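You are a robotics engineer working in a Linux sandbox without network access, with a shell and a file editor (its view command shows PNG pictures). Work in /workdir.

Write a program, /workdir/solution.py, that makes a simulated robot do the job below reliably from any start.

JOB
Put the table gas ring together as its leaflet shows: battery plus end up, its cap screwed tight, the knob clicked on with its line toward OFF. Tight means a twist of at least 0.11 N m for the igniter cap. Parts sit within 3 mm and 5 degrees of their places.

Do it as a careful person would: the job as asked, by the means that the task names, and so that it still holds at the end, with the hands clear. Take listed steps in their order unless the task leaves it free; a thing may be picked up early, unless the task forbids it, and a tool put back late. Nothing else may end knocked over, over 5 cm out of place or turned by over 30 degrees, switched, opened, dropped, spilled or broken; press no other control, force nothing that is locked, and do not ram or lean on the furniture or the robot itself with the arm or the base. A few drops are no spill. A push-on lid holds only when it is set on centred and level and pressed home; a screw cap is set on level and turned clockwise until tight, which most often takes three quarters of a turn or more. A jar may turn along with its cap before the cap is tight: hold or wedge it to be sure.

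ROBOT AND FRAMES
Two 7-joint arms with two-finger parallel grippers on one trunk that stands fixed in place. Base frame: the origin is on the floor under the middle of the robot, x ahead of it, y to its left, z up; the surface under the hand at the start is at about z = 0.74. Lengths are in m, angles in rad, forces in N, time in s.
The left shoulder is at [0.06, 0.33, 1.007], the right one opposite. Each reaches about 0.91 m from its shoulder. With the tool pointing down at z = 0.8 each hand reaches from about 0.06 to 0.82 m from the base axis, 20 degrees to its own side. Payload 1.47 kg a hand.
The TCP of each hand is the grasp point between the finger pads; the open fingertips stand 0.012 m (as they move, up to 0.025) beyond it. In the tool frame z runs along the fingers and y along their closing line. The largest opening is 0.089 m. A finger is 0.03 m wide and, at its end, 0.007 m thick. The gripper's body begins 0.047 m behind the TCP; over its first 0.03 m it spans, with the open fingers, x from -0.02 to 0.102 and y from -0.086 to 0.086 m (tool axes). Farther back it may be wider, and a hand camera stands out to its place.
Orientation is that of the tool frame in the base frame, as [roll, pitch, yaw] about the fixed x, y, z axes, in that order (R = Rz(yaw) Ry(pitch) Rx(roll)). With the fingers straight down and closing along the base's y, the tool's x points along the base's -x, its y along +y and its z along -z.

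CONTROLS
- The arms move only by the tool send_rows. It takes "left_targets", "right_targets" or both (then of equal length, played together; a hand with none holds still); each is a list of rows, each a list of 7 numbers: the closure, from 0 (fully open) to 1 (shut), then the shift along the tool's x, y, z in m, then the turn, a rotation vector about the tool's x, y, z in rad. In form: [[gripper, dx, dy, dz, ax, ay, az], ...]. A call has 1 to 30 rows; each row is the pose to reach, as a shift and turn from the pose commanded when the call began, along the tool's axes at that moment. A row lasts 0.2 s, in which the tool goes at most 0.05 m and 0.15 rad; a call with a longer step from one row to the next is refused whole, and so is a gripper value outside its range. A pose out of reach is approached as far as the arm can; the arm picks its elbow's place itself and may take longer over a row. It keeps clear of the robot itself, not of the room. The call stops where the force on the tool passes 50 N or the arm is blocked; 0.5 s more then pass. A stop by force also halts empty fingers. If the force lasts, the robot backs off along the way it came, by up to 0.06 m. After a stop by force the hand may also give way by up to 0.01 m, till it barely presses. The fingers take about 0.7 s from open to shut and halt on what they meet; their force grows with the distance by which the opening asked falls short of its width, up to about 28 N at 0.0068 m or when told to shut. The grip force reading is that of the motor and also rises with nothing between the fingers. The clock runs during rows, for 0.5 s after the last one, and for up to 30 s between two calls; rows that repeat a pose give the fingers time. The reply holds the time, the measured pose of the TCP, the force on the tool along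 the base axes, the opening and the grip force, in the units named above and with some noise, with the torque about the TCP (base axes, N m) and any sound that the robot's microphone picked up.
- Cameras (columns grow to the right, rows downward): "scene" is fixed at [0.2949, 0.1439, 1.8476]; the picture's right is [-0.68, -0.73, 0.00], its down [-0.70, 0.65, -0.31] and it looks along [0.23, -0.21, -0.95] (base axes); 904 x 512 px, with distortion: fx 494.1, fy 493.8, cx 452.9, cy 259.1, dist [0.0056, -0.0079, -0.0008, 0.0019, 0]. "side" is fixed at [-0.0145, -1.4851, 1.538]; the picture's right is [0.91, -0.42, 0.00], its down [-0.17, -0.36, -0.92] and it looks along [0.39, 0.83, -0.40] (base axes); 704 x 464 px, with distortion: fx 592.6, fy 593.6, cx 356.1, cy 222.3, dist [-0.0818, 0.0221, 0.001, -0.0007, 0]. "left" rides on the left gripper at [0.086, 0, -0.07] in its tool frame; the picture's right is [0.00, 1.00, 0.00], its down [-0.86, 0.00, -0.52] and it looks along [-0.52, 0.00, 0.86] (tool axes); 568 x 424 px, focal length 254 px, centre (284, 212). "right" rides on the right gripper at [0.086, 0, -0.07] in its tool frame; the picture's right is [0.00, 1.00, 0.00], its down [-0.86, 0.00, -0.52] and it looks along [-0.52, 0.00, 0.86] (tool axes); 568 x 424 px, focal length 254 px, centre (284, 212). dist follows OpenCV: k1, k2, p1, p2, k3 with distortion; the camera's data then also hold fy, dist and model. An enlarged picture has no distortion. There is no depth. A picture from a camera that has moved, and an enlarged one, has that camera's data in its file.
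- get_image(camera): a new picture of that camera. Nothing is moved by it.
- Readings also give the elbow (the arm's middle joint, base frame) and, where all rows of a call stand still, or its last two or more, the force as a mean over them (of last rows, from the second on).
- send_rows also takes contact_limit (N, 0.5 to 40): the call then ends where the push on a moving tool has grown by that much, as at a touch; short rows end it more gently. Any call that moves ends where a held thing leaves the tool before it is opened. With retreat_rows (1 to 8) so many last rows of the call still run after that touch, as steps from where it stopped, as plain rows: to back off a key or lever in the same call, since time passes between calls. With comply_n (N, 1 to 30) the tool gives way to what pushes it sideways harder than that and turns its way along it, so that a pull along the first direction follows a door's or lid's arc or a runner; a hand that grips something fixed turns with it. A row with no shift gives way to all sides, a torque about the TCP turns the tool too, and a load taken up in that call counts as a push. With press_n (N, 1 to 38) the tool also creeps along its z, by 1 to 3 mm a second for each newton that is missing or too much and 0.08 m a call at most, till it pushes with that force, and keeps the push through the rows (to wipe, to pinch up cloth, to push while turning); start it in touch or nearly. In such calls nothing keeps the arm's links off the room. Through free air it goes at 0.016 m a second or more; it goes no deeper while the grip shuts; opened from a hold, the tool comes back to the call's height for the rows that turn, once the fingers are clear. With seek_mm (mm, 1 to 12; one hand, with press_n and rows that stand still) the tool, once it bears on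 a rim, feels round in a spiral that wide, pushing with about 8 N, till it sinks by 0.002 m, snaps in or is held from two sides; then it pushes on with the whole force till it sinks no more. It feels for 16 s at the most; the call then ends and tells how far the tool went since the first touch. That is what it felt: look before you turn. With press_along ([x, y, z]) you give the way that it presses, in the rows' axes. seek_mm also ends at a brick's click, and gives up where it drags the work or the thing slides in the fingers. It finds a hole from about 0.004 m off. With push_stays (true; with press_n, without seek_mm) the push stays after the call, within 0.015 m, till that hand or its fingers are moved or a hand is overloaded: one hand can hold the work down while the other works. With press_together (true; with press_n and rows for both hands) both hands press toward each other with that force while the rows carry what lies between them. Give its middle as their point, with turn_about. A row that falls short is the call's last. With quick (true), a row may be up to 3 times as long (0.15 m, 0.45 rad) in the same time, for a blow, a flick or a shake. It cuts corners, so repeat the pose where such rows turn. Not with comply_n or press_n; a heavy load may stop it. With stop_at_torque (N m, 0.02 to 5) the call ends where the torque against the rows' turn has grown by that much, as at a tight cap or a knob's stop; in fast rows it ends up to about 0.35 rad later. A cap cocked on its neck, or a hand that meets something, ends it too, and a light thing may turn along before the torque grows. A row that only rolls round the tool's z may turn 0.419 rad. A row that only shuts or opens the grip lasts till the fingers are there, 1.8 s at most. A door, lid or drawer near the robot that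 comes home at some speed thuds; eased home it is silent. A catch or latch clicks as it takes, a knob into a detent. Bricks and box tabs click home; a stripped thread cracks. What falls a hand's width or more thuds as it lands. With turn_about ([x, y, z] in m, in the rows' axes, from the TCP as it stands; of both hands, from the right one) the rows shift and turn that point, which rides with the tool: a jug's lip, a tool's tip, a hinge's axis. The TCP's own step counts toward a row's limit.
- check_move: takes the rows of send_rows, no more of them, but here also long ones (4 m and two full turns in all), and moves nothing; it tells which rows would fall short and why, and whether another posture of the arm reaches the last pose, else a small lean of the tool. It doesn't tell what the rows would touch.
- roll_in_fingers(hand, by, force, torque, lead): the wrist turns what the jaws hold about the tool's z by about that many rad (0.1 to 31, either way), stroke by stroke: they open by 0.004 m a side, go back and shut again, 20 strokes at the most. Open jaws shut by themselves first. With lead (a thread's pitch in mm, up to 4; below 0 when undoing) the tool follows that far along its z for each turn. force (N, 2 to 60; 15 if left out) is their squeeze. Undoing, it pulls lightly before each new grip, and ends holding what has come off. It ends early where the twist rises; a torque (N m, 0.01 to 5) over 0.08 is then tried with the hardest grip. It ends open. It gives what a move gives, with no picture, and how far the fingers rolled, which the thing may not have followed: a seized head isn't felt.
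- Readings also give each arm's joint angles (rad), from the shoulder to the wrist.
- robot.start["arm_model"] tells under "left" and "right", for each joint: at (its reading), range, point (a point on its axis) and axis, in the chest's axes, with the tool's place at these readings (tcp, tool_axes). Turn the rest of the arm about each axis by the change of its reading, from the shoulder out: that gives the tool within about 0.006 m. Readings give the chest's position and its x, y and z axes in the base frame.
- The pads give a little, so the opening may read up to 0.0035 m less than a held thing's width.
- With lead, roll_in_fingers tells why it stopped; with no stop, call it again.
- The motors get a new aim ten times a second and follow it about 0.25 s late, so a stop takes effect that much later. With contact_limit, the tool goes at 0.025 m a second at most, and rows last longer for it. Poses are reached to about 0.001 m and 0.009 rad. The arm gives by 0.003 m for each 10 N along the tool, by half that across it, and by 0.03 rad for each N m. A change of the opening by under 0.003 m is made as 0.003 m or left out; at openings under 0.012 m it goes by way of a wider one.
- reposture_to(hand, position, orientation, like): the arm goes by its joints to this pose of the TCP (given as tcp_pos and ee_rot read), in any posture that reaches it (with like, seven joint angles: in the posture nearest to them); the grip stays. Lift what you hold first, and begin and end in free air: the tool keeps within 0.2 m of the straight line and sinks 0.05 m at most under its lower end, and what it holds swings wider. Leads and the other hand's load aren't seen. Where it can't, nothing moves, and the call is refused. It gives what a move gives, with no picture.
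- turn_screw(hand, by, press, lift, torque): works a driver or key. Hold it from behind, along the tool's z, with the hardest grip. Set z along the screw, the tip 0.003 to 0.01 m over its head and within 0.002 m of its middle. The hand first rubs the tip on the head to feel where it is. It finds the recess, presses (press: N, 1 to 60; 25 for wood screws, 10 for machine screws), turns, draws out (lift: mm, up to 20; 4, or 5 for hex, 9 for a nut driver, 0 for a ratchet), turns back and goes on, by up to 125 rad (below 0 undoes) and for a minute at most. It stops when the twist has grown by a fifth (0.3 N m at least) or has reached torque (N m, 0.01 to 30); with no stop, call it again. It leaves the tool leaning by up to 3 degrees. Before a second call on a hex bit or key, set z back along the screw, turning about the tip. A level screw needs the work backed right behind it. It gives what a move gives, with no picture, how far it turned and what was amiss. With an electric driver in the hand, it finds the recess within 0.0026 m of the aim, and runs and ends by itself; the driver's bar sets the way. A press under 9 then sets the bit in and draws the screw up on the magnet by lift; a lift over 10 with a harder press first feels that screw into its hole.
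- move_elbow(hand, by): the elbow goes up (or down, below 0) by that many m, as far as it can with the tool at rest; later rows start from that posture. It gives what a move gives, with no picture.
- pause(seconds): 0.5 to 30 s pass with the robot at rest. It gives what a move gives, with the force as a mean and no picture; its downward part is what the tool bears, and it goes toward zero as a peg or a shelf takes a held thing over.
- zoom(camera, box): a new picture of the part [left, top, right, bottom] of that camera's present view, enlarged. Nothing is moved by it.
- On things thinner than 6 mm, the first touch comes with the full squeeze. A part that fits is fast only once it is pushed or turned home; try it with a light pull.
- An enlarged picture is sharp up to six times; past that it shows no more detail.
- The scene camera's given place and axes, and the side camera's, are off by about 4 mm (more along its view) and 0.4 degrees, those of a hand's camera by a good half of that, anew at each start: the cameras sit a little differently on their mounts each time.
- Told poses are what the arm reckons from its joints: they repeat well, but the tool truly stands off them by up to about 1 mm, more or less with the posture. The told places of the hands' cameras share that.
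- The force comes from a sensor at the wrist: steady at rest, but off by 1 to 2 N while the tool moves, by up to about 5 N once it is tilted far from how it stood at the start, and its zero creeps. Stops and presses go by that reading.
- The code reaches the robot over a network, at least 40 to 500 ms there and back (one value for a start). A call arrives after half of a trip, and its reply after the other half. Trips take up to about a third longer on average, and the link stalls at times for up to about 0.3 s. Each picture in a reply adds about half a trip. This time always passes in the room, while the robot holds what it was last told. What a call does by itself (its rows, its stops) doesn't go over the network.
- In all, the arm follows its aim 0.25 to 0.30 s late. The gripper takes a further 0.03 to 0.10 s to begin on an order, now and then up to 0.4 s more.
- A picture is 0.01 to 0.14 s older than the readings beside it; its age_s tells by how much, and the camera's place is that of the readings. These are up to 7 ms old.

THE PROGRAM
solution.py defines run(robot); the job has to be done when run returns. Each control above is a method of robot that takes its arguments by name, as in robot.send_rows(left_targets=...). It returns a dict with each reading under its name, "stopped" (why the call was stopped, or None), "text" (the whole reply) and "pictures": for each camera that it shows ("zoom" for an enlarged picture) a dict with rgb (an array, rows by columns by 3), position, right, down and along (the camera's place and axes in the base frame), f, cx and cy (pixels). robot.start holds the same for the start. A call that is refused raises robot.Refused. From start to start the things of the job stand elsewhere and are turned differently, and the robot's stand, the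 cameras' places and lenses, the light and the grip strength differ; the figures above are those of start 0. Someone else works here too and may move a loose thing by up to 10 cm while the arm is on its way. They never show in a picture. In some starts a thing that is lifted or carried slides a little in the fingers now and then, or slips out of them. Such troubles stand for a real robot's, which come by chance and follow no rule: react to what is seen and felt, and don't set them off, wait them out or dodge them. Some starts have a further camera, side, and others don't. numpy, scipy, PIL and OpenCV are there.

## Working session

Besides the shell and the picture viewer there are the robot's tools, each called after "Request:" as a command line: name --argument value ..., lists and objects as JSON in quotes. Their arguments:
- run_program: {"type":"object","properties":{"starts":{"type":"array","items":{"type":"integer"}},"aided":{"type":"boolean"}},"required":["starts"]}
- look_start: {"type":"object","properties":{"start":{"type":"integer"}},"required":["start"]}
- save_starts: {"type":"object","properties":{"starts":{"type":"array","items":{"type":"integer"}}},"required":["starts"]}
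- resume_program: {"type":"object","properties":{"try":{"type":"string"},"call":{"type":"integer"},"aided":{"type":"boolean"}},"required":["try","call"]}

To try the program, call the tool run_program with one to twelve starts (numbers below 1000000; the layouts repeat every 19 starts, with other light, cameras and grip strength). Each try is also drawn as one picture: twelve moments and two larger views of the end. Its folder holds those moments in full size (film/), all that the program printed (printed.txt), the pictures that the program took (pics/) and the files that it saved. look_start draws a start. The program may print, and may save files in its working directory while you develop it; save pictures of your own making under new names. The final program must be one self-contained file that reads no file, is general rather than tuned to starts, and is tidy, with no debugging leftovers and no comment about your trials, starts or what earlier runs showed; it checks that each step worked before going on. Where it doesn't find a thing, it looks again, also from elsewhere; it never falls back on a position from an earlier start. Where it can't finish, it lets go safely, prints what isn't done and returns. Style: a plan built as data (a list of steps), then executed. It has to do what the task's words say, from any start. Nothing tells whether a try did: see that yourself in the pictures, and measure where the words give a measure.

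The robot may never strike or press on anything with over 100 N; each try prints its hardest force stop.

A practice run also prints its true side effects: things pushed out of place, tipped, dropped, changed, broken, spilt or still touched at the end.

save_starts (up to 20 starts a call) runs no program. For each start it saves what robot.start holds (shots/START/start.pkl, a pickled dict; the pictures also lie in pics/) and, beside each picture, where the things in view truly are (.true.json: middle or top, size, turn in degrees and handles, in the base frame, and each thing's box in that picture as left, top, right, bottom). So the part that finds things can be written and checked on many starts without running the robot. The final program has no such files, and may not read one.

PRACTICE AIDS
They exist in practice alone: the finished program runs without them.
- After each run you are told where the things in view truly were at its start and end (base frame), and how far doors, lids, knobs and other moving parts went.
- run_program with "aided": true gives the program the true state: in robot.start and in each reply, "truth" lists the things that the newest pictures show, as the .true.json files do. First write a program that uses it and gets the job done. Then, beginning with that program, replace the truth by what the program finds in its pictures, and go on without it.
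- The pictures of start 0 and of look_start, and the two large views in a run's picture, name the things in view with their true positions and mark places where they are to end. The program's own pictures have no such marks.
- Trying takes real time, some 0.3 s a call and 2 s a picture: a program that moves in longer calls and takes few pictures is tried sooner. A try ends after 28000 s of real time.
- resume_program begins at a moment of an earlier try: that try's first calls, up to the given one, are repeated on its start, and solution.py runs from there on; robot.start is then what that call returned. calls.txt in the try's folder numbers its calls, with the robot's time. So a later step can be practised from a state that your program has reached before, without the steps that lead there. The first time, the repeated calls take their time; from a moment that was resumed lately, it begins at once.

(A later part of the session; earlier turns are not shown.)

```bash
cd /workdir && cat dev/20_see.py dev/22_survey.py
```

```text
# ---------------------------------------------------------------- seeing

TABLE_Z, SEARCH = 0.74, 12
Trace = namedtuple("Trace", "points push swell places strength weight")
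Match = namedtuple("Match", "thing score seen")
SCATTER = np.random.default_rng(0).normal(size=(1500, 6))
SWELL = 0.2 * MM  # by so much a thing's outline may seem to stand off all round


class Thing:
    """A shape at a place."""

    def __init__(self, shape, at, name=None):
        self.shape, self.at, self.name = shape, at, name

    def moved(self, at):
        return Thing(self.shape, at, self.name)

    @property
    def middle(self):
        return carry(self.at, self.shape.middle)


def ramp(value, low, high):
    return np.clip((value - low) / (high - low), 0, 1)


def hues(light):
    """Warmth, greenness and brightness of logarithmic colours."""
    red, green, blue = np.moveaxis(light, -1, 0)
    return red - blue, green - (red + blue) / 2, green


def sample(image, pixels):
    pixels = pixels.astype(np.float32)
    return cv2.remap(image, pixels[..., 0], pixels[..., 1], cv2.INTER_LINEAR, borderMode=cv2.BORDER_REPLICATE)


class View:
    """A picture, the place it was taken from, and how much each pixel looks like each paint."""

    def __init__(self, picture, tone=None, mount=None, gap=None):
        rgb, self.f = picture["rgb"], picture["f"]
        self.centre = np.array([picture["cx"], picture["cy"]]) - 0.5
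        self.size = np.array(rgb.shape[1::-1])
        if picture.get("dist") is not None:
            lens = np.array([[self.f, 0, self.centre[0]], [0, picture["fy"], self.centre[1]], [0, 0, 1]])
            rgb = cv2.undistort(rgb, lens, np.array(picture["dist"]))
        axes = np.transpose([picture["right"], picture["down"], picture["along"]])
        self.eye = pose(picture["position"], Rotation.from_matrix(axes).as_matrix())
        self.mount, self.gap = mount, gap
        if mount is not None:
            self.eye = self.eye @ inverse(CAMERA) @ mount
        self.light = np.log(cv2.GaussianBlur(rgb.astype(np.float32), (0, 0), 0.7) + 10)
        self.tone = self.table_tone() if tone is None else tone
        self.paints = self.classify()

    @property
    def tool(self):
        return self.eye @ inverse(self.mount)

    def own_gripper(self):
        return [] if self.mount is None else [Thing(gripper(round(self.gap, 3)), self.tool)]

    def project(self, points):
        """The pixels and depths of points in the base frame."""
        local = carry(inverse(self.eye), points)
        return self.f * local[..., :2] / np.maximum(local[..., 2:], 1e-3) + self.centre, local[..., 2]

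    def shows(self, pixels, border=2):
        return ((pixels > border) & (pixels < self.size - 1 - border)).all(axis=-1)

    def table_tone(self):
        """The colour of the bare table in this camera: the commonest warm one in front of the robot."""
        x, y = np.meshgrid(np.arange(0.38, 0.8, 0.01), np.arange(-0.8, 0.42, 0.01))
        pixels = self.project(np.c_[x.ravel(), y.ravel(), np.full(x.size, TABLE_Z)])[0]
        light = sample(self.light, pixels[None, self.shows(pixels)])[0]
        warm = hues(light)[0]
        return np.median(light[warm > np.percentile(warm, 8) + 0.25], axis=0)

    def classify(self):
        warm, green, bright = hues(self.light - self.tone)
        wooden = (ramp(warm, -0.2, -0.1) * ramp(warm, 0.32, 0.22)
                  * ramp(green - 0.1 * warm, -0.032, -0.018) * ramp(green, 0.075, 0.05))
        lit = cv2.resize(np.dstack([wooden * bright, wooden]) * (bright > -0.9)[..., None], None, fx=0.125, fy=0.125,
                         interpolation=cv2.INTER_AREA)
        lit = cv2.GaussianBlur(lit, (0, 0), 4)
        bright = bright - cv2.resize(lit[..., 0] / (lit[..., 1] + 0.03), tuple(self.size))
        table = wooden * ramp(bright, -0.6, -0.35)
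        neutral = ramp(warm, -0.14, -0.26) * ramp(green, -0.13, -0.09)
        contrast = np.linalg.norm(cv2.morphologyEx(self.light, cv2.MORPH_GRADIENT, np.ones((4, 4), np.uint8)), axis=2)
        looks = {ANY: np.ones_like(warm), TABLE: table, SHINY: 1 - table, EDGE: ramp(contrast, 0.1, 0.35),
                 BLACK: ramp(bright, -0.35, -0.65) * ramp(abs(green + 0.02), 0.12, 0.08),
                 STEEL: neutral * ramp(bright, -0.85, -0.55), WHITE: neutral * ramp(bright, -0.6, -0.2),
                 BRASS: ramp(green, 0.04, 0.08), BLUE: ramp(green, -0.06, -0.11) * ramp(warm, -0.1, -0.35),
                 RED: ramp(green, -0.05, -0.1) * ramp(warm, 0.1, 0.25),
                 WOOD: ramp(warm, 0.03, 0.12) * ramp(bright, -0.05, -0.25) * ramp(abs(green), 0.08, 0.05)}
        return np.stack([looks[paint] for paint in sorted(looks)]).astype(np.float32)

    def cast(self, pixels, things):
        """For the ray through each pixel: the depth and paint of what it meets first, and which thing that is."""
        rays = np.c_[(pixels - self.centre) / self.f, np.ones(len(pixels))].astype(np.float32)
        nearness, paint, owner = np.full(len(rays), 1e-6), np.full(len(rays), ANY), np.full(len(rays), -1)
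        for index, thing in enumerate(things):
            shape, local = thing.shape, inverse(self.eye) @ thing.at
            near = np.flatnonzero(np.linalg.norm(np.cross(unit(rays), carry(local, shape.middle)), axis=1) < shape.radius)
            if len(near) == 0:
                continue
            corners = carry(local, shape.corners)
            spans = np.cross(corners[:, [1, 2, 0]], corners[:, [2, 0, 1]])
            volume = np.sum(spans[:, 0] * corners[:, 0], axis=1)
            front = np.flatnonzero(volume < -1e-13)
            a, b, c = rays[near] @ (spans[front] / volume[front, None, None]).transpose(1, 2, 0).astype(np.float32)
            met = (a + b + c) * (np.minimum(np.minimum(a, b), c) >= 0)
            nearer = met.max(axis=1) > nearness[near]
            hit, face = near[nearer], met[nearer].argmax(axis=1)
            nearness[hit], paint[hit], owner[hit] = met[nearer].max(axis=1), shape.paint[front[face]], index
        return 1 / nearness, paint, owner

    def cover(self, things, see_over):
        """For each pixel: up to what height these things and the camera's own gripper hide what it might show."""
        heights, things = np.full(self.size[::-1], -1, np.float32), things + self.own_gripper()
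        if things:
            faces = np.vstack([carry(thing.at, thing.shape.corners) for thing in things])
            low = np.concatenate([[see_over and thing.name is not None] * len(thing.shape.faces) for thing in things])
            tops = np.where(low, faces[..., 2].max(axis=1) - TABLE_Z, 1)
            pixels, depth = self.project(faces)
            for face in np.argsort(tops):
                if depth[face].min() > 0.02:
                    cv2.fillConvexPoly(heights, pixels[face].round().astype(np.int32), tops[face])
        return cv2.dilate(heights, np.ones((5, 5), np.uint8))

    def outline(self, thing):
        """Evenly spaced points on the thing's creases and contours, and their directions, in the base frame."""
        shape = thing.shape
        eye = carry(inverse(thing.at), self.eye[:3, 3])
        facing = (np.sum(shape.normal * (eye - shape.corners[:, 0]), axis=1) > 0)[shape.sides].sum(axis=1)
        ends = carry(thing.at, shape.points)[shape.edges[(facing == 1) | ((facing == 2) & shape.crease)]]
        pixels, depth = self.project(ends)
        pixels = np.clip(pixels, 0, self.size)
        length = np.linalg.norm(pixels[:, 1] - pixels[:, 0], axis=1) * (depth > 0.02).all(axis=1)
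        total = np.cumsum(length)
        along = np.arange(1, total[-1], max(2.5, total[-1] / 500))
        edge = np.searchsorted(total, along)
        span = ends[edge, 0] - ends[edge, 1]
        return ends[edge, 1] + span * ((total[edge] - along) / length[edge])[:, None], unit(span)

    def trace(self, thing, others, reach):
        """Searches across the thing's expected edges for real ones, up to about `reach` to either side."""
        points, tangents = self.outline(thing)
        pixels, depth = self.project(points)
        across = unit(self.project(points + tangents * 1e-4)[0] - pixels) @ [[0, 1], [-1, 0]]
        step = max(1.0, reach * self.f / max(self.project(thing.middle)[1], 0.05) / SEARCH)
        things = [thing] + others + self.own_gripper()
        met, paint, owner = (found.reshape(3, -1) for found in self.cast(
            np.vstack([pixels + across * step * side for side in (0, -2, 2)]), things))
        crowded = np.isin(owner[1:], [i for i, other in enumerate(things) if i and other.name is None]).any(axis=0)
        outward = (owner[1] == 0).astype(int) - (owner[2] == 0)
        blends = (outward != 0) & (paint[1] == BLACK) & (paint[2] == BLACK)
        keep = self.shows(pixels) & (met[0] > depth - 0.6 * MM) & ~crowded & ~blends & (owner[1:] == 0).any(axis=0)
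        if not keep.any():
            return None
        points, pixels, depth, across, paint = points[keep], pixels[keep], depth[keep], across[keep], paint[1:, keep]

        line = pixels[:, None] + across[:, None] * step * np.arange(-SEARCH - 2, SEARCH + 3)[:, None]
        beside = (across @ [[0, -1.5], [1.5, 0]])[:, None]
        light = sum(sample(self.light, line + beside * side) for side in (-1, 0, 1)) / 3
        slope = np.linalg.norm(light[:, 2:] - light[:, :-2], axis=2)
        before, here, after = slope[:, :-2], slope[:, 1:-1], slope[:, 2:]
        places = np.arange(-SEARCH, SEARCH + 1) + np.clip((before - after) / (2 * (before - 2 * here + after) - 1e-9), -0.5, 0.5)
        column, row = np.clip(line.round().astype(int), 0, self.size - 1).transpose(2, 0, 1)
        strength = ((here >= before) & (here >= after)) * here ** 2 / (here ** 2 + 0.01)
        for own, other, side in ((*paint[..., None], np.s_[:, :-4]), (*paint[::-1, :, None], np.s_[:, 4:])):
            unlike_other = 1 - 0.8 * (other != ANY) * self.paints[other, row[side], column[side]]
            strength *= 0.2 + 0.8 * np.where(own == ANY, unlike_other, self.paints[own, row[side], column[side]])

        slant = np.sum(across * (pixels - self.centre), axis=1) / self.f
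        scale = self.f / depth / step
        push = np.c_[across, -slant] @ self.eye[:3, :3].T * scale[:, None]
        weight = np.where(paint[0] == paint[1], 0.3, 1.0)
        rarity = 1 / ((across @ across.T) ** 8 @ weight)  # the few edges that run another way tell the most
        weight *= np.minimum(rarity * weight.sum() / (rarity @ weight), 4)
        return Trace(points, push, outward[keep] * scale, places, strength, weight)


def likeliest_twist(trace, slopes, start, spread):
    """Tries twists all over the given spread, in ever smaller clouds round the best."""
    best, rows = np.zeros(6), np.arange(len(slopes))
    for width, blur in ((1, 2.0), (0.4, 1.2), (0.15, 0.8)):
        strength = cv2.GaussianBlur(trace.strength, (11, 1), blur) * blur * 2.5
        strength = np.pad(np.minimum(strength, 1), ((0, 0), (1, 1))) * trace.weight[:, None]
        tries = np.vstack([best, best + SCATTER * spread * width])
        columns = np.clip(tries @ slopes.T + SEARCH + 1.5, 0, 2 * SEARCH + 2).astype(int)
        merit = strength[rows, columns].sum(axis=1) / trace.weight.sum()
        best = tries[np.argmax(merit - 0.004 * np.sum(((start + tries) / spread) ** 2, axis=1))]
    return best


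def settled_twist(trace, slopes, start, spread, twist):
    """Draws the outline onto the nearest strong edges by weighted least squares; also tells how well it lies."""
    rows, slopes = np.arange(len(slopes)), np.c_[slopes, trace.swell]
    start, spread, twist = np.r_[start, 0], np.r_[spread, SWELL], np.r_[twist, 0]
    for width in (2.5, 2.0, 1.5, 1.2, 1.2):
        fit = trace.strength * np.exp(-0.5 * ((trace.places - (slopes @ twist)[:, None]) / width) ** 2)
        best = fit.argmax(axis=1)
        weighted = slopes * (0.5 * trace.weight * fit[rows, best])[:, None]
        twist = np.linalg.solve(weighted.T @ slopes + np.diag(spread ** -2.0),
                                weighted.T @ trace.places[rows, best] - start / spread ** 2)
    return twist[:6], float(trace.weight @ fit[rows, best] / trace.weight.sum())


def match(thing, views, others, spread, frame=None, riders=()):
    """Lays the edges of the thing and its riders onto the pictures; `spread` is how far it may shift and turn."""
    spread = np.maximum(spread, 1e-6)
    frame = pose(thing.middle) if frame is None else frame
    group, twist = [thing, *riders], np.zeros(6)
    places = [inverse(frame) @ member.at for member in group]
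    widest = 2.2 * max(spread[:3].max(), spread[3:].max() * thing.shape.radius)
    for reach in (max(widest, 3 * MM), max(widest / 3, 2.5 * MM), 2 * MM):
        traces = [view.trace(member, others + [other for other in group if other is not member], reach)
                  for view in views for member in group]
        if not any(traces):
            return Match(thing, 0.0, 0.0)
        trace = Trace(*map(np.concatenate, zip(*filter(None, traces))))
        push = trace.push @ frame[:3, :3]
        slopes = np.c_[push, np.cross(carry(inverse(frame), trace.points), push)]
        guess = likeliest_twist(trace, slopes, twist, spread) if reach >= widest else np.zeros(6)
        change, score = settled_twist(trace, slopes, twist, spread, guess)
        twist = twist + change
        group = [member.moved(frame @ pose(twist[:3], turn(twist[3:])) @ at) for member, at in zip(group, places)]
    return Match(group[0], score, float(trace.weight.sum()))


def mount_of(view):
    """Where a hand's camera truly sits on its gripper, as told by its own finger pads."""
    tool, view.mount = view.tool, None
    fingers = Thing(Shape(*pads(view.gap)), tool)
    found = match(fingers, [view], [Thing(Shape(*linkage(view.gap)), tool)], [2 * MM] * 3 + [0.002] * 3, view.eye)
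    view.mount = shifted(inverse(found.thing.at) @ view.eye, PAD_ROUNDING)
    view.eye = tool @ view.mount
    return view.mount


# ---------------------------------------------------------------- searching the table

class Grid:
    """Square cells, by default over the part of the room that the arms can reach; rows run along x."""

    def __init__(self, cell, low=(0.1, -0.85), high=(1.05, 0.75)):
        self.cell, self.low = cell, np.array(low)
        self.shape = tuple(np.ceil((high - self.low) / cell).astype(int))
        self.x, self.y = (self.low[k] + cell * np.arange(self.shape[k]) for k in (0, 1))

    def index(self, points):
        cells = ((points[..., :2] - self.low) / self.cell + 0.5).astype(int)
        return np.clip(cells[..., 0], 0, self.shape[0] - 1), np.clip(cells[..., 1], 0, self.shape[1] - 1)

    def heights(self, things):
        """How far these things reach above the table on each cell."""
        heights = np.zeros(self.shape, np.float32)
        for thing in things:
            points = carry(thing.at, skin(thing.shape, 2 * MM))
            np.maximum.at(heights, self.index(points), (points[:, 2] - TABLE_Z).astype(np.float32))
        return heights


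@lru_cache(maxsize=256)
def skin(shape, spacing):
    """Points all over the shape and along its edges, about `spacing` apart."""
    points = np.vstack([shape.along_creases(spacing), shape.scatter(int(shape.area.sum() / spacing ** 2))[0]])
    return points[np.unique(np.round(points / (0.4 * spacing)), axis=0, return_index=True)[1]]


@lru_cache(maxsize=None)
def probes(shape):
    """Points just inside the shape, the ways they face and their paints; and points round it that are empty."""
    dense, face = shape.scatter(8000)
    rarity = np.bincount(shape.paint[face])[shape.paint[face]] ** -0.7
    chosen = np.searchsorted(np.cumsum(rarity), (np.arange(150) + 0.5) / 150 * rarity.sum())
    points, normal, paint = dense[chosen], shape.normal[face[chosen]], shape.paint[face[chosen]]
    gap = np.clip(0.15 * shape.radius, 6 * MM, 15 * MM)
    halo = points + normal * gap
    free = cKDTree(dense).query(halo)[0] > 0.75 * gap
    return points - normal * MM, normal, paint, halo[free], paint[free]


def distinct(shape, scored_poses, count):
    """The best poses that differ from each other, three to a place at most."""
    chosen = []
    for _, at in sorted(scored_poses, key=lambda entry: -entry[0])[:400]:
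        turns = [np.linalg.norm(twist_between(at, other)[3:]) for other in chosen
                 if np.linalg.norm(carry(at, shape.middle) - carry(other, shape.middle)) < 0.02]
        if len(turns) < 3 and min(turns, default=1) > 0.6:
            chosen.append(at)
            if len(chosen) == count:
                break
    return chosen


class Survey:
    """Pictures from several places, laid over each other at any height above the table."""

    def __init__(self, views, known, grid, see_over=False):
        self.views, self.known, self.grid = views, known, grid
        self.covers = [view.cover(known, see_over) for view in views]
        self.cache = {}

    def overlay(self, paint, height):
        """For each cell: how many pictures show it, and its mean and least likeness to the paint in them."""
        count, total, least = np.zeros((3, *self.grid.shape), np.float32) + np.float32([0, 0, 1])[:, None, None]
        for view, cover in zip(self.views, self.covers):
            origin = np.r_[self.grid.low, TABLE_Z + height] - view.eye[:3, 3]
            if origin[2] > -0.05:
                continue
            lens = np.array([[view.f, 0, view.centre[0]], [0, view.f, view.centre[1]], [0, 0, 1]])
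            warp = lens @ view.eye[:3, :3].T @ np.c_[Y_AXIS * self.grid.cell, X_AXIS * self.grid.cell, origin]
            hidden, likeness = (cv2.warpPerspective(image, warp, self.grid.shape[::-1], borderValue=1, flags=mode | cv2.WARP_INVERSE_MAP)
                                for image, mode in ((cover, cv2.INTER_NEAREST), (view.paints[paint], cv2.INTER_LINEAR)))
            shown = hidden < height
            count += shown
            total += likeness * shown
            least = np.minimum(least, likeness + ~shown)
        return count, total / (count + 0.3), least * (count > 0)

    def sweep(self, shape, rest):
        """For each cell: how well the pictures agree with the shape lying there as in `rest`."""
        inside, normal, inside_paint, halo, halo_paint = probes(shape)
        inside, halo, pad = carry(rest, inside), carry(rest, halo), int(2 * shape.radius / self.grid.cell) + 8
        seen = (normal @ rest[2, :3] > -0.5) & (inside_paint != ANY)
        beside = (cKDTree(carry(rest, shape.scatter(3000)[0])[:, :2]).query(halo[:, :2])[0] > 4 * MM) & (halo_paint != ANY)
        halo[:, 2] = np.maximum(halo[:, 2], 0)
        score = np.zeros(self.grid.shape, np.float32)
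        for points, paints, gain in ((inside[seen], inside_paint[seen], 1), (halo[beside], halo_paint[beside], -1)):
            for (i, j, level), paint in zip(np.round(points / self.grid.cell).astype(int), paints):
                if (paint, level, pad) not in self.cache:
                    self.cache[paint, level, pad] = np.pad(self.overlay(paint, level * self.grid.cell)[1], pad)
                score += self.cache[paint, level, pad][pad + i:, pad + j:][:score.shape[0], :score.shape[1]] * (gain / len(points))
        return score

    def candidates(self, shape, rests, count, inside=True):
        """The likeliest poses of the shape, best first, within the cells marked `inside`."""
        found = []
        for rest in rests:
            score = self.sweep(shape, rest) * inside
            rows, columns = np.nonzero((score == cv2.dilate(score, np.ones((9, 9)))) & (score > 0.05))
            found += [(score[i, j], shifted(rest, (self.grid.x[i], self.grid.y[j], TABLE_Z))) for i, j in zip(rows, columns)]
        self.cache.clear()
        return distinct(shape, found, count)

    def landings(self, shape, attitudes, count):
        """The likeliest poses of a shape that has come down on the known things in about one of these attitudes."""
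        body, _, body_paint, halo, halo_paint = probes(shape)
        creases = shape.along_creases(MM)
        creases = creases[np.linspace(0, len(creases) - 1, 70).astype(int)]
        groups = [(body[::2], body_paint[::2], 1), (halo[::3], halo_paint[::3], -1), (creases, EDGE, 1.5), (halo[1::3], EDGE, -1)]
        points = np.vstack([group[0] for group in groups]) - shape.middle
        gains = np.concatenate([[gain / len(spots)] * len(spots) for spots, _, gain in groups]).astype(np.float32)
        paints, layer = np.unique(np.concatenate([np.broadcast_to(paint, len(spots)) for spots, paint, _ in groups]),
                                  return_inverse=True)
        cell, (rows, columns) = self.grid.cell, self.grid.shape
        pad, levels = int((shape.radius + 0.015) / cell) + 1, int(0.2 / cell)
        volume = np.array([[self.overlay(paint, level * cell)[1] for level in range(levels)] for paint in paints])
        volume = np.pad(volume, ((0, 0), (pad, 2 * pad), (0, 0), (0, 0)))
        ground = cv2.erode(self.grid.heights(self.known), np.ones((2, 2), np.uint8)).ravel()
        cells = np.arange(rows * columns, dtype=np.int32).reshape(rows, columns)[pad:-pad, pad:-pad].ravel()

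        def landed(axes):
            turned = points @ axes.T
            i, j, k = np.round(turned / cell).astype(np.int32).T
            solid = (i * columns + j)[gains > 0]
            lift = (ground[cells + solid[:, None]] - turned[gains > 0, 2:].astype(np.float32)).max(axis=0)
            offsets = ((layer * volume.shape[1] + pad + k) * rows + i) * columns + j
            score = gains @ volume.take(offsets[:, None] + cells + np.round(lift / cell).astype(np.int32) * rows * columns, mode="clip")
            best = score.argmax()
            middle = self.grid.x[cells[best] // columns], self.grid.y[cells[best] % columns], TABLE_Z + lift[best]
            return score[best], pose(middle - axes @ shape.middle, axes)

        found = [landed(axes) for axes in attitudes]
        found += [landed(turn(0.1 * nudge[:3]) @ at[:3, :3]) for at in distinct(shape, found, count) for nudge in SCATTER[:30]]
        return distinct(shape, found, count)

    def table_edges(self):
        """The x of the table's front and back edges and the y of its left end."""
        count, likeness, _ = self.overlay(TABLE, 0)
        bare = cv2.morphologyEx((likeness > 0.3).astype(np.uint8), cv2.MORPH_OPEN, np.ones((3, 3), np.uint8))
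        columns, rows = bare[:, bare.sum(axis=0) * self.grid.cell > 0.15], bare[bare.sum(axis=1) * self.grid.cell > 0.2]
        return (np.percentile(self.grid.x[columns.argmax(axis=0)], 40),
                np.percentile(self.grid.x[-1 - columns[::-1].argmax(axis=0)], 80),
                np.percentile(self.grid.y[-1 - rows[:, ::-1].argmax(axis=1)], 75))

    def clutter(self, inside):
        """How high things that aren't known may stand on each cell: as high as no picture sees the table past them."""
        count, _, least = self.overlay(SHINY, 0.003)
        foot = (count >= 2) & (least > 0.5) & inside
        heights, unbroken = foot * np.float32(0.015), foot.copy()
        for height in np.arange(0.015, 0.28, 0.01):
            count, _, least = self.overlay(SHINY, height)
            unbroken &= (least > 0.5) | (count == 0)
            heights[unbroken | (foot & (count >= 4) & (least > 0.5))] = height + 0.01
        heights = cv2.morphologyEx(cv2.medianBlur(heights, 3), cv2.MORPH_CLOSE, np.ones((11, 11), np.uint8))
        return cv2.morphologyEx(heights, cv2.MORPH_OPEN, np.ones((3, 3), np.uint8))


def rests_of(shape, ups, yaws, floor=0.0):
    """Poses over the origin in which the shape lies with one of `ups` pointing up; `yaws` tells in how many headings."""
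    result = []
    for up, count in zip(ups, yaws):
        axes = Rotation.align_vectors([UP], [up])[0].as_matrix()
        for yaw in np.arange(count) * 2 * np.pi / count:
            turned = turn(UP * yaw) @ axes
            middle = turned @ shape.middle
            result.append(pose((-middle[0], -middle[1], floor - (shape.points @ turned[2]).min()), turned))
    return result


def attitudes_of(kind):
    """Turns of a part that come near any in which it may lie."""
    if not kind.round:
        return Rotation.random(1200, random_state=0).as_matrix()
    return [turn(tilt * np.array([np.cos(2.4 * k), np.sin(2.4 * k), 0])) for k, tilt in enumerate(np.linspace(0, np.pi, 600))]


def on_table(shift, yaw):
    """The spread of something that lies flat: so far sideways and so much about the vertical."""
    return np.array([shift, shift, 0.3 * MM, 0.002, 0.002, yaw])
```

```bash
cd /workdir && cat dev/30_chain.py dev/32_hand.py dev/34_room.py
```

```text
# ---------------------------------------------------------------- kinematics

def skews(v):
    result = np.zeros(v.shape + (3,))
    result[..., [2, 0, 1], [1, 2, 0]] = v
    result[..., [1, 2, 0], [2, 0, 1]] = -v
    return result


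class Chain:
    """One arm's kinematics, for many postures at once."""

    # Balls that cover the links of the upright left arm: link, place from the shoulder, radius.
    BALLS = np.array([
        (2, 0.0, 0.0, 0.2, 0.06), (2, 0.053, -0.02, 0.293, 0.06), (3, 0.053, -0.09, 0.293, 0.055),
        (3, 0.0, -0.07, 0.36, 0.055), (3, -0.025, 0.0, 0.42, 0.05), (3, -0.025, 0.0, 0.47, 0.048),
        (4, -0.025, 0.04, 0.52, 0.036), (4, -0.025, 0.068, 0.57, 0.034), (4, -0.025, 0.066, 0.635, 0.044),
        (5, -0.025, 0.03, 0.635, 0.045), (5, -0.025, -0.015, 0.635, 0.047), (5, -0.101, 0.0, 0.625, 0.047),
        (5, -0.101, 0.0, 0.68, 0.045), (5, -0.101, 0.0, 0.73, 0.043)])

    def __init__(self, model, chest):
        self.limits = np.array(model["range"])
        self.pivots = carry(chest, model["point"])
        self.axes = unit(np.array(model["axis"])) @ chest[:3, :3].T
        self.tool = chest @ pose(model["tcp"], Rotation.from_matrix(np.transpose(model["tool_axes"])).as_matrix())
        tool, _, pivots, axes = self.forward(-np.array([model["at"]]))
        self.tool, self.pivots, self.axes = tool[0], pivots[0], axes[0]
        self.shoulder = self.pivots[0]
        self.side = np.sign(self.shoulder[1])
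        self.ball_places = self.BALLS[:, 1:4] * (1, self.side, 1) + self.shoulder

    def forward(self, joints):
        """The tool's pose, the links' motions from upright, and the joints' pivots and axes."""
        cross = skews(self.axes)
        spin = (np.eye(3) + np.sin(joints)[..., None, None] * cross
                + (1 - np.cos(joints))[..., None, None] * (cross @ cross))
        links = np.zeros(joints.shape + (4, 4))
        links[..., :3, :3], links[..., 3, 3] = spin, 1
        links[..., :3, 3] = self.pivots - np.einsum("njab,jb->nja", spin, self.pivots)
        for j in range(1, 7):
            links[:, j] = links[:, j - 1] @ links[:, j]
        pivots = np.einsum("njab,jb->nja", links[..., :3, :3], self.pivots) + links[..., :3, 3]
        return links[:, 6] @ self.tool, links, pivots, np.einsum("njab,jb->nja", links[..., :3, :3], self.axes)

    def balls(self, links):
        own = links[:, self.BALLS[:, 0].astype(int)]
        return np.einsum("njab,jb->nja", own[..., :3, :3], self.ball_places) + own[..., :3, 3]

    def solve(self, joints, targets, rounds, keep_elbow=False):
        """Goes from these postures to the targets by the least joint motion; tells which arrive."""
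        joints = np.array(joints, float)
        for _ in range(rounds):
            tool, _, pivots, axes = self.forward(joints)
            error = np.c_[targets[:, :3, 3] - tool[:, :3, 3],
                          0.3 * turn_vector(targets[:, :3, :3] @ tool[:, :3, :3].transpose(0, 2, 1))]
            lever = np.concatenate([np.cross(axes, tool[:, None, :3, 3] - pivots), 0.3 * axes], axis=2)
            if keep_elbow:
                lever[:, 2] = 0
            weights = np.linalg.solve(lever.transpose(0, 2, 1) @ lever + 2e-5 * np.eye(6), error[..., None])
            step = (lever @ weights)[..., 0]
            joints += step / np.maximum(1, np.abs(step).max(axis=1, keepdims=True) / 0.5)
        return joints, np.linalg.norm(error, axis=1) < 5e-4

    def postures(self, targets, elbow):
        """Elbow-up postures for the targets with the upper arm's twist given; tells which are valid."""
        wrist = targets[:, :3, 3] - 0.24 * targets[:, :3, 2] - self.shoulder
        bearing = np.arctan2(wrist[:, 1], wrist[:, 0]) * self.axes[0, 2]
        joints = np.tile([0, 0.1, 0, 1.9, 0, 1.1, 0.0], (len(targets), 1))
        joints[:, 0], joints[:, 2] = bearing - elbow * 0.9, elbow
        rest = self.forward(joints)[0][:, :3, :3].transpose(0, 2, 1) @ targets[:, :3, :3]
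        joints[:, 6] = np.arctan2(rest[:, 1, 0] - rest[:, 0, 1], rest[:, 0, 0] + rest[:, 1, 1]) * self.axes[6, 2]
        joints, arrived = self.solve(joints, targets, 16, keep_elbow=True)
        joints = wrap(joints)
        return joints, arrived & (self.slack(joints) > 0)

    def slack(self, joints):
        """How far the nearest joint is from its limit, or the elbow from being stretched."""
        room = np.minimum(joints - self.limits[:, 0], self.limits[:, 1] - joints).min(axis=1)
        return np.minimum(room, joints[:, 3] - 0.4)


# ---------------------------------------------------------------- one arm and its gripper

class Trouble(Exception):
    """Something didn't come out as it should."""


class Refusal(Trouble):
    """An arm won't make a move."""


class Hand:
    def __init__(self, robot, side, readings):
        self.robot, self.side, self.readings = robot, side, readings
        self.chain = Chain(readings["arm_model"][side], pose(readings["chest position"], np.transpose(readings["chest axes"])))
        self.aim, self.closure = self.measured(), 1 - self.gap / WIDEST
        self.post = None  # "rest" or "watch" while the hand stands at such a place
        self.held, self.held_gap = None, 0.0  # the part between the fingers, placed in the tool's frame
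        self.first_view = View(readings["pictures"][side], None, CAMERA, self.gap)
        self.mount, self.tone = mount_of(self.first_view), self.first_view.tone

    def reading(self, name):
        return np.array(self.readings[f"{self.side}_{name}"])

    @property
    def joints(self):
        return self.reading("joint angles")

    @property
    def gap(self):
        return float(self.reading("finger_gap"))

    @property
    def gripper(self):
        return Thing(gripper(round(self.gap, 3)), self.measured())

    @property
    def load(self):
        """The held part, in the base frame."""
        return self.held.moved(self.measured() @ self.held.at)

    def measured(self):
        return pose(self.reading("tcp_pos"), Rotation.from_euler("xyz", self.reading("ee_rot")).as_matrix())

    def call(self, control, target=None, **arguments):
        """Runs a control that should end at `target`; tells why it stopped early, if it did."""
        try:
            reply = getattr(self.robot, control)(**arguments)
        except self.robot.Refused as refusal:
            raise Refusal(f"the {self.side} arm refused: {refusal}") from None
        self.readings.update(reply)
        self.aim = self.measured() if reply["stopped"] or target is None else target
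        self.post = None
        if self.held and (self.gap < 0.4 * self.held_gap or "left the tool" in (reply["stopped"] or "")):
            name, self.held = self.held.name, None
            raise Trouble(f"the {name} slipped out of the fingers")
        return reply["stopped"]

    def glide(self, target, pace=0.015, rest=0, **options):
        """Moves the tool along a straight line, by `pace` a row, and stays there for `rest` rows."""
        step = inverse(self.aim) @ target
        twist = np.r_[step[:3, 3], turn_vector(step[:3, :3])]
        count = int(np.clip(np.ceil(max(np.linalg.norm(twist[:3]) / pace, np.linalg.norm(twist[3:]) / 0.08)), 1, 30 - rest))
        rows = [[float(self.closure), *(twist * min(k / count, 1)).tolist()] for k in range(1, count + rest + 1)]
        return self.call("send_rows", target, **{f"{self.side}_targets": rows}, **options)

    def rise(self, height, **options):
        stopped = self.glide(shifted(self.aim, UP * height), **options)
        if np.linalg.norm(self.measured()[:3, 3] - self.aim[:3, 3]) > 2 * MM:
            self.aim = self.measured()
        return stopped

    def open_to(self, gap):
        closure = float(np.clip(1 - gap / WIDEST, 0, 1))
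        if closure != self.closure:
            self.closure = closure
            self.glide(self.aim)

    def roll(self, angle, torque, lead):
        """Turns what is between the fingers, stroke by stroke, until that twist is reached."""
        stopped = self.call("roll_in_fingers", hand=self.side, by=angle, force=20, torque=torque, lead=lead)
        self.closure = 1 - self.gap / WIDEST
        return stopped

    def swing(self, target, joints):
        """Goes by the joints to a pose, in the posture given; in two halves if the arm finds no way in one."""
        try:
            return self.call("reposture_to", target, hand=self.side, position=target[:3, 3].tolist(), like=joints.tolist(),
                             orientation=Rotation.from_matrix(target[:3, :3]).as_euler("xyz").tolist())
        except Refusal:
            if abs(joints - self.joints).max() < 0.3:
                raise
        halfway = (self.joints + joints) / 2
        return self.swing(self.chain.forward(halfway[None])[0][0], halfway) or self.swing(target, joints)

    def look(self, points=None):
        """A new picture: the whole view, or an enlarged one that frames these points."""
        if points is None:
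            return View(self.robot.get_image(camera=self.side)["pictures"][self.side], self.tone, self.mount, self.gap)
        lens, local = self.first_view, carry(inverse(self.aim @ self.mount), points)
        pixels = np.clip(lens.f * local[:, :2] / np.maximum(local[:, 2:], 0.01) + lens.centre, 0, lens.size)
        low, high = pixels.min(axis=0), pixels.max(axis=0)
        half = lens.size / 2 * np.clip(((high - low + 36) / lens.size).max(), 1 / 5, 0.95)
        middle = np.clip((low + high) / 2, half, lens.size - half)
        reply = self.robot.zoom(camera=self.side, box=np.r_[middle - half, middle + half].tolist())
        return View(reply["pictures"]["zoom"], self.tone, self.mount, self.gap)


# ---------------------------------------------------------------- keeping clear of things

def gripper_skin(gap):
    return skin(gripper(round(gap, 3)), 0.011)


def carry_all(poses, points):
    return points @ poses[:, :3, :3].transpose(0, 2, 1) + poses[:, None, :3, 3]


class Relief:
    """How high the table and all that stands on it reach, with several margins to the side."""
    GRID = Grid(2 * MM)
    TIGHT, NEAR, WIDE, ARM = 2, 4, 9, 28

    def __init__(self, clutter, things, wall):
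        heights = np.maximum(clutter, self.GRID.heights(things))
        self.wall, self.maps = wall, {}
        for cells in (self.TIGHT, self.NEAR, self.WIDE, self.ARM):
            form = cv2.MORPH_RECT if cells == self.ARM else cv2.MORPH_ELLIPSE
            self.maps[cells] = TABLE_Z + cv2.dilate(heights, cv2.getStructuringElement(form, (2 * cells + 1,) * 2))

    def headroom(self, points, margin):
        """How far the lowest of each set of points stays above what is under it."""
        return (points[..., 2] - self.maps[margin][self.GRID.index(points)]).min(axis=-1)


def arm_balls(chain, joints):
    """Centres and radii of balls that cover an arm and its gripper, and the tool's poses."""
    tools, links, _, _ = chain.forward(joints)
    on_tool = np.array([(0, 0, -0.08, 0.07), (0.08, 0, -0.09, 0.035), (0, 0, -0.015, 0.05)])
    return (np.concatenate([chain.balls(links), carry_all(tools, on_tool[:, :3])], axis=1),
            np.r_[chain.BALLS[:, 4], on_tool[:, 3]], tools)


def arm_room(chain, joints, relief, other):
    """For each posture: how far the links stay from the wall, from what is on the table and from the other arm."""
    centres, radii, _ = arm_balls(chain, joints)
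    links = len(chain.BALLS)
    others, other_radii = other
    return np.min([relief.wall - (centres[..., 1] + radii).max(axis=1),
                   relief.headroom(centres[:, :links] - np.outer(radii[:links], UP), Relief.ARM) + 0.015,
                   (np.linalg.norm(centres[:, :, None] - others, axis=3) - radii[:, None] - other_radii).min(axis=(1, 2)) - 0.01],
                  axis=0)


def stances(chain, targets, rises, relief, other):
    """The best posture over each target, `rises` above it, from which the arm can go down to it; and its cost."""
    elbows = np.repeat([[0], [-0.5], [0.5], [-1.0], [1.0]], len(targets), axis=1).ravel()
    low = np.tile(targets, (5, 1, 1))
    high = low.copy()
    high[:, 2, 3] += np.tile(rises, 5)
    below, valid = chain.postures(low, elbows)
    above, arrived = chain.solve(below, high, 5, keep_elbow=True)
    slack = np.minimum(chain.slack(below), chain.slack(above))
    bend = np.minimum(abs(below[:, 5]), abs(above[:, 5]))
    room = np.minimum(arm_room(chain, below, relief, other), arm_room(chain, above, relief, other))
    cost = 0.2 * abs(elbows) + ramp(slack, 0.45, 0.1) + ramp(bend, 0.7, 0.3) + 1.5 * ramp(room, 0.07, 0.02)
    cost = np.where(valid & arrived & (slack > 0.1) & (bend > 0.3) & (room > 0.02), cost, np.inf).reshape(5, -1)
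    return above.reshape(5, -1, 7)[cost.argmin(axis=0), np.arange(len(targets))], cost.min(axis=0)


def ways(chain, start, end):
    """Lists of postures that lead from start to end: low and straight ones first, then roundabout ones."""
    ends = np.array([start, end])
    tools = chain.forward(ends)[0]
    for level in np.arange(tools[:, 2, 3].min(), max(tools[:, 2, 3].max(), 1.15) + 0.03, 0.015):
        raised = tools.copy()
        raised[:, 2, 3] = np.maximum(tools[:, 2, 3], level)
        lifted, arrived = chain.solve(ends, raised, 8, keep_elbow=True)
        lifted[~arrived] = ends[~arrived]
        for pieces in (1, 2, 4):
            vias = np.linspace(*lifted, pieces + 1)
            straight = chain.forward(vias)[0]
            straight[:, :3, 3] = np.linspace(*straight[[0, -1], :3, 3], pieces + 1)
            vias, arrived = chain.solve(vias, straight, 8, keep_elbow=True)
            swung = chain.forward((vias[1:] + vias[:-1]) / 2)[0][:, 2, 3] - (straight[1:, 2, 3] + straight[:-1, 2, 3]) / 2
            if arrived.all() and abs(swung).max() < 0.025:
                yield [start, *vias, end]
    for detour, size in zip(SCATTER, np.linspace(0.1, 0.7, 120)):
        yield [start, lifted[0], lifted.mean(axis=0) + np.r_[detour, 0] * size, lifted[1], end]


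def route(chain, start, target, joints, load, relief, other):
    """Poses and postures by which the arm gets to a target with its load of points, or None."""
    def free(a, b):
        postures = np.linspace(a, b, int(abs(b - a).max() / 0.03) + 3)
        tools = chain.forward(postures)[0]
        points = carry_all(tools, load)
        headroom = relief.headroom(points, Relief.NEAR) - 6 * MM
        room = np.minimum(arm_room(chain, postures, relief, other), relief.wall - points[..., 1].max(axis=1)) - 0.015
        sag = min(tools[0, 2, 3], tools[-1, 2, 3]) - tools[:, 2, 3].min()
        return sag < 0.04 and all(gap.min() > min(0, gap[0] - MM if a is first else 0, gap[-1] - MM if b is joints else 0)
                                  for gap in (headroom, room))

    for way in ways(chain, start, joints):
        first, *vias = [a for a, b in zip(way, way[1:]) if abs(a - b).max() > 0.01] or [start]
        way = [first, *vias, joints]
        if chain.slack(np.array(way[1:])).min() > 0.03 and all(map(free, way, way[1:])):
            return [(chain.forward(via[None])[0][0], via) for via in vias] + [(target, joints)]
    return None


# ---------------------------------------------------------------- choosing grips

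Grip = namedtuple("Grip", "tool width cost")
SPINS = np.array([pose(axes=turn(UP * a)) for a in np.radians(np.arange(0, 360, 15))])


def level_spin(at):
    """The same pose of a round part, spun about its own axis till its y lies level."""
    if abs(at[2, 2]) > 0.995:
        return at
    return at @ pose(axes=turn(UP * np.arctan2(at[2, 1], at[2, 0])))


def variants(kind, at):
    """All the poses in which the part looks the same."""
    return level_spin(at) @ SPINS if kind.round else at[None]


def grips(kind, ups, seated):
    """Tool poses in the part's frame that hold it well and keep the pads off the ground whichever of `ups` is up."""
    sideways, depth = (a.ravel() * MM for a in np.meshgrid(np.arange(-12, 12.1, 1.0), np.arange(1, 30, 0.25)))
    result = []
    for spot in kind.pinches:
        centre = spot.points.mean(axis=0)
        floors = [(UP, spot.floor)] * seated + [(up, (kind.shape.points @ up).min() + 2 * MM) for up in ups]
        tip = fingertip(spot.width)
        corners = np.array([(x * PAD_HALF, y * (spot.width / 2 + 7 * MM), tip) for x in (-1, 1) for y in (-1, 1)])
        for pitch in np.radians(np.arange(-180, 180, 15)):
            lean = spot.frame @ pose((centre[0], 0, centre[1]), turn(Y_AXIS * (pitch + np.pi)))
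            shifts = np.c_[-sideways, np.zeros_like(depth), depth - tip]
            covered = (spot.points - centre) @ turn(Y_AXIS * (pitch + np.pi))[::2, ::2]
            inside = np.minimum(PAD_HALF - abs(covered[:, 0] + sideways[:, None]), depth[:, None] - covered[:, 1])
            merit = ramp(inside, 0, 4 * MM).mean(axis=1) - 8 * abs(sideways) - 3 * depth
            reach = carry(lean, shifts[:, None] + corners)
            for up, floor in floors:
                merit[(reach @ up).min(axis=1) < floor] = -1
            if merit.max() > 0.1:
                tool = lean @ pose(shifts[merit.argmax()])
                result += [Grip(tool @ SPINS[flip], spot.width, spot.cost + 2 * (1 - merit.max())) for flip in (0, 12)]
    return result


def tilt_cost(tools, lean):
    """What it costs to have the fingers point other than straight down; their closing line has to be about level."""
    tilt = np.arccos(np.clip(-tools[:, 2, 2], -1, 1))
    return np.where((tilt < lean) & (abs(tools[:, 2, 1]) < 0.3), tilt + tilt ** 2, np.inf)


def fit_cost(tools, gap, relief):
    """What it costs for the gripper to stand at these poses with this opening; infinite where it doesn't fit."""
    points = carry_all(tools, gripper_skin(gap))
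    tight, near, wide = (relief.headroom(points, margin) < 0.7 * MM for margin in (Relief.TIGHT, Relief.NEAR, Relief.WIDE))
    return np.where(tight | (points[..., 1].max(axis=1) > relief.wall - 0.015), np.inf, 0.8 * near + 0.3 * wide)
```

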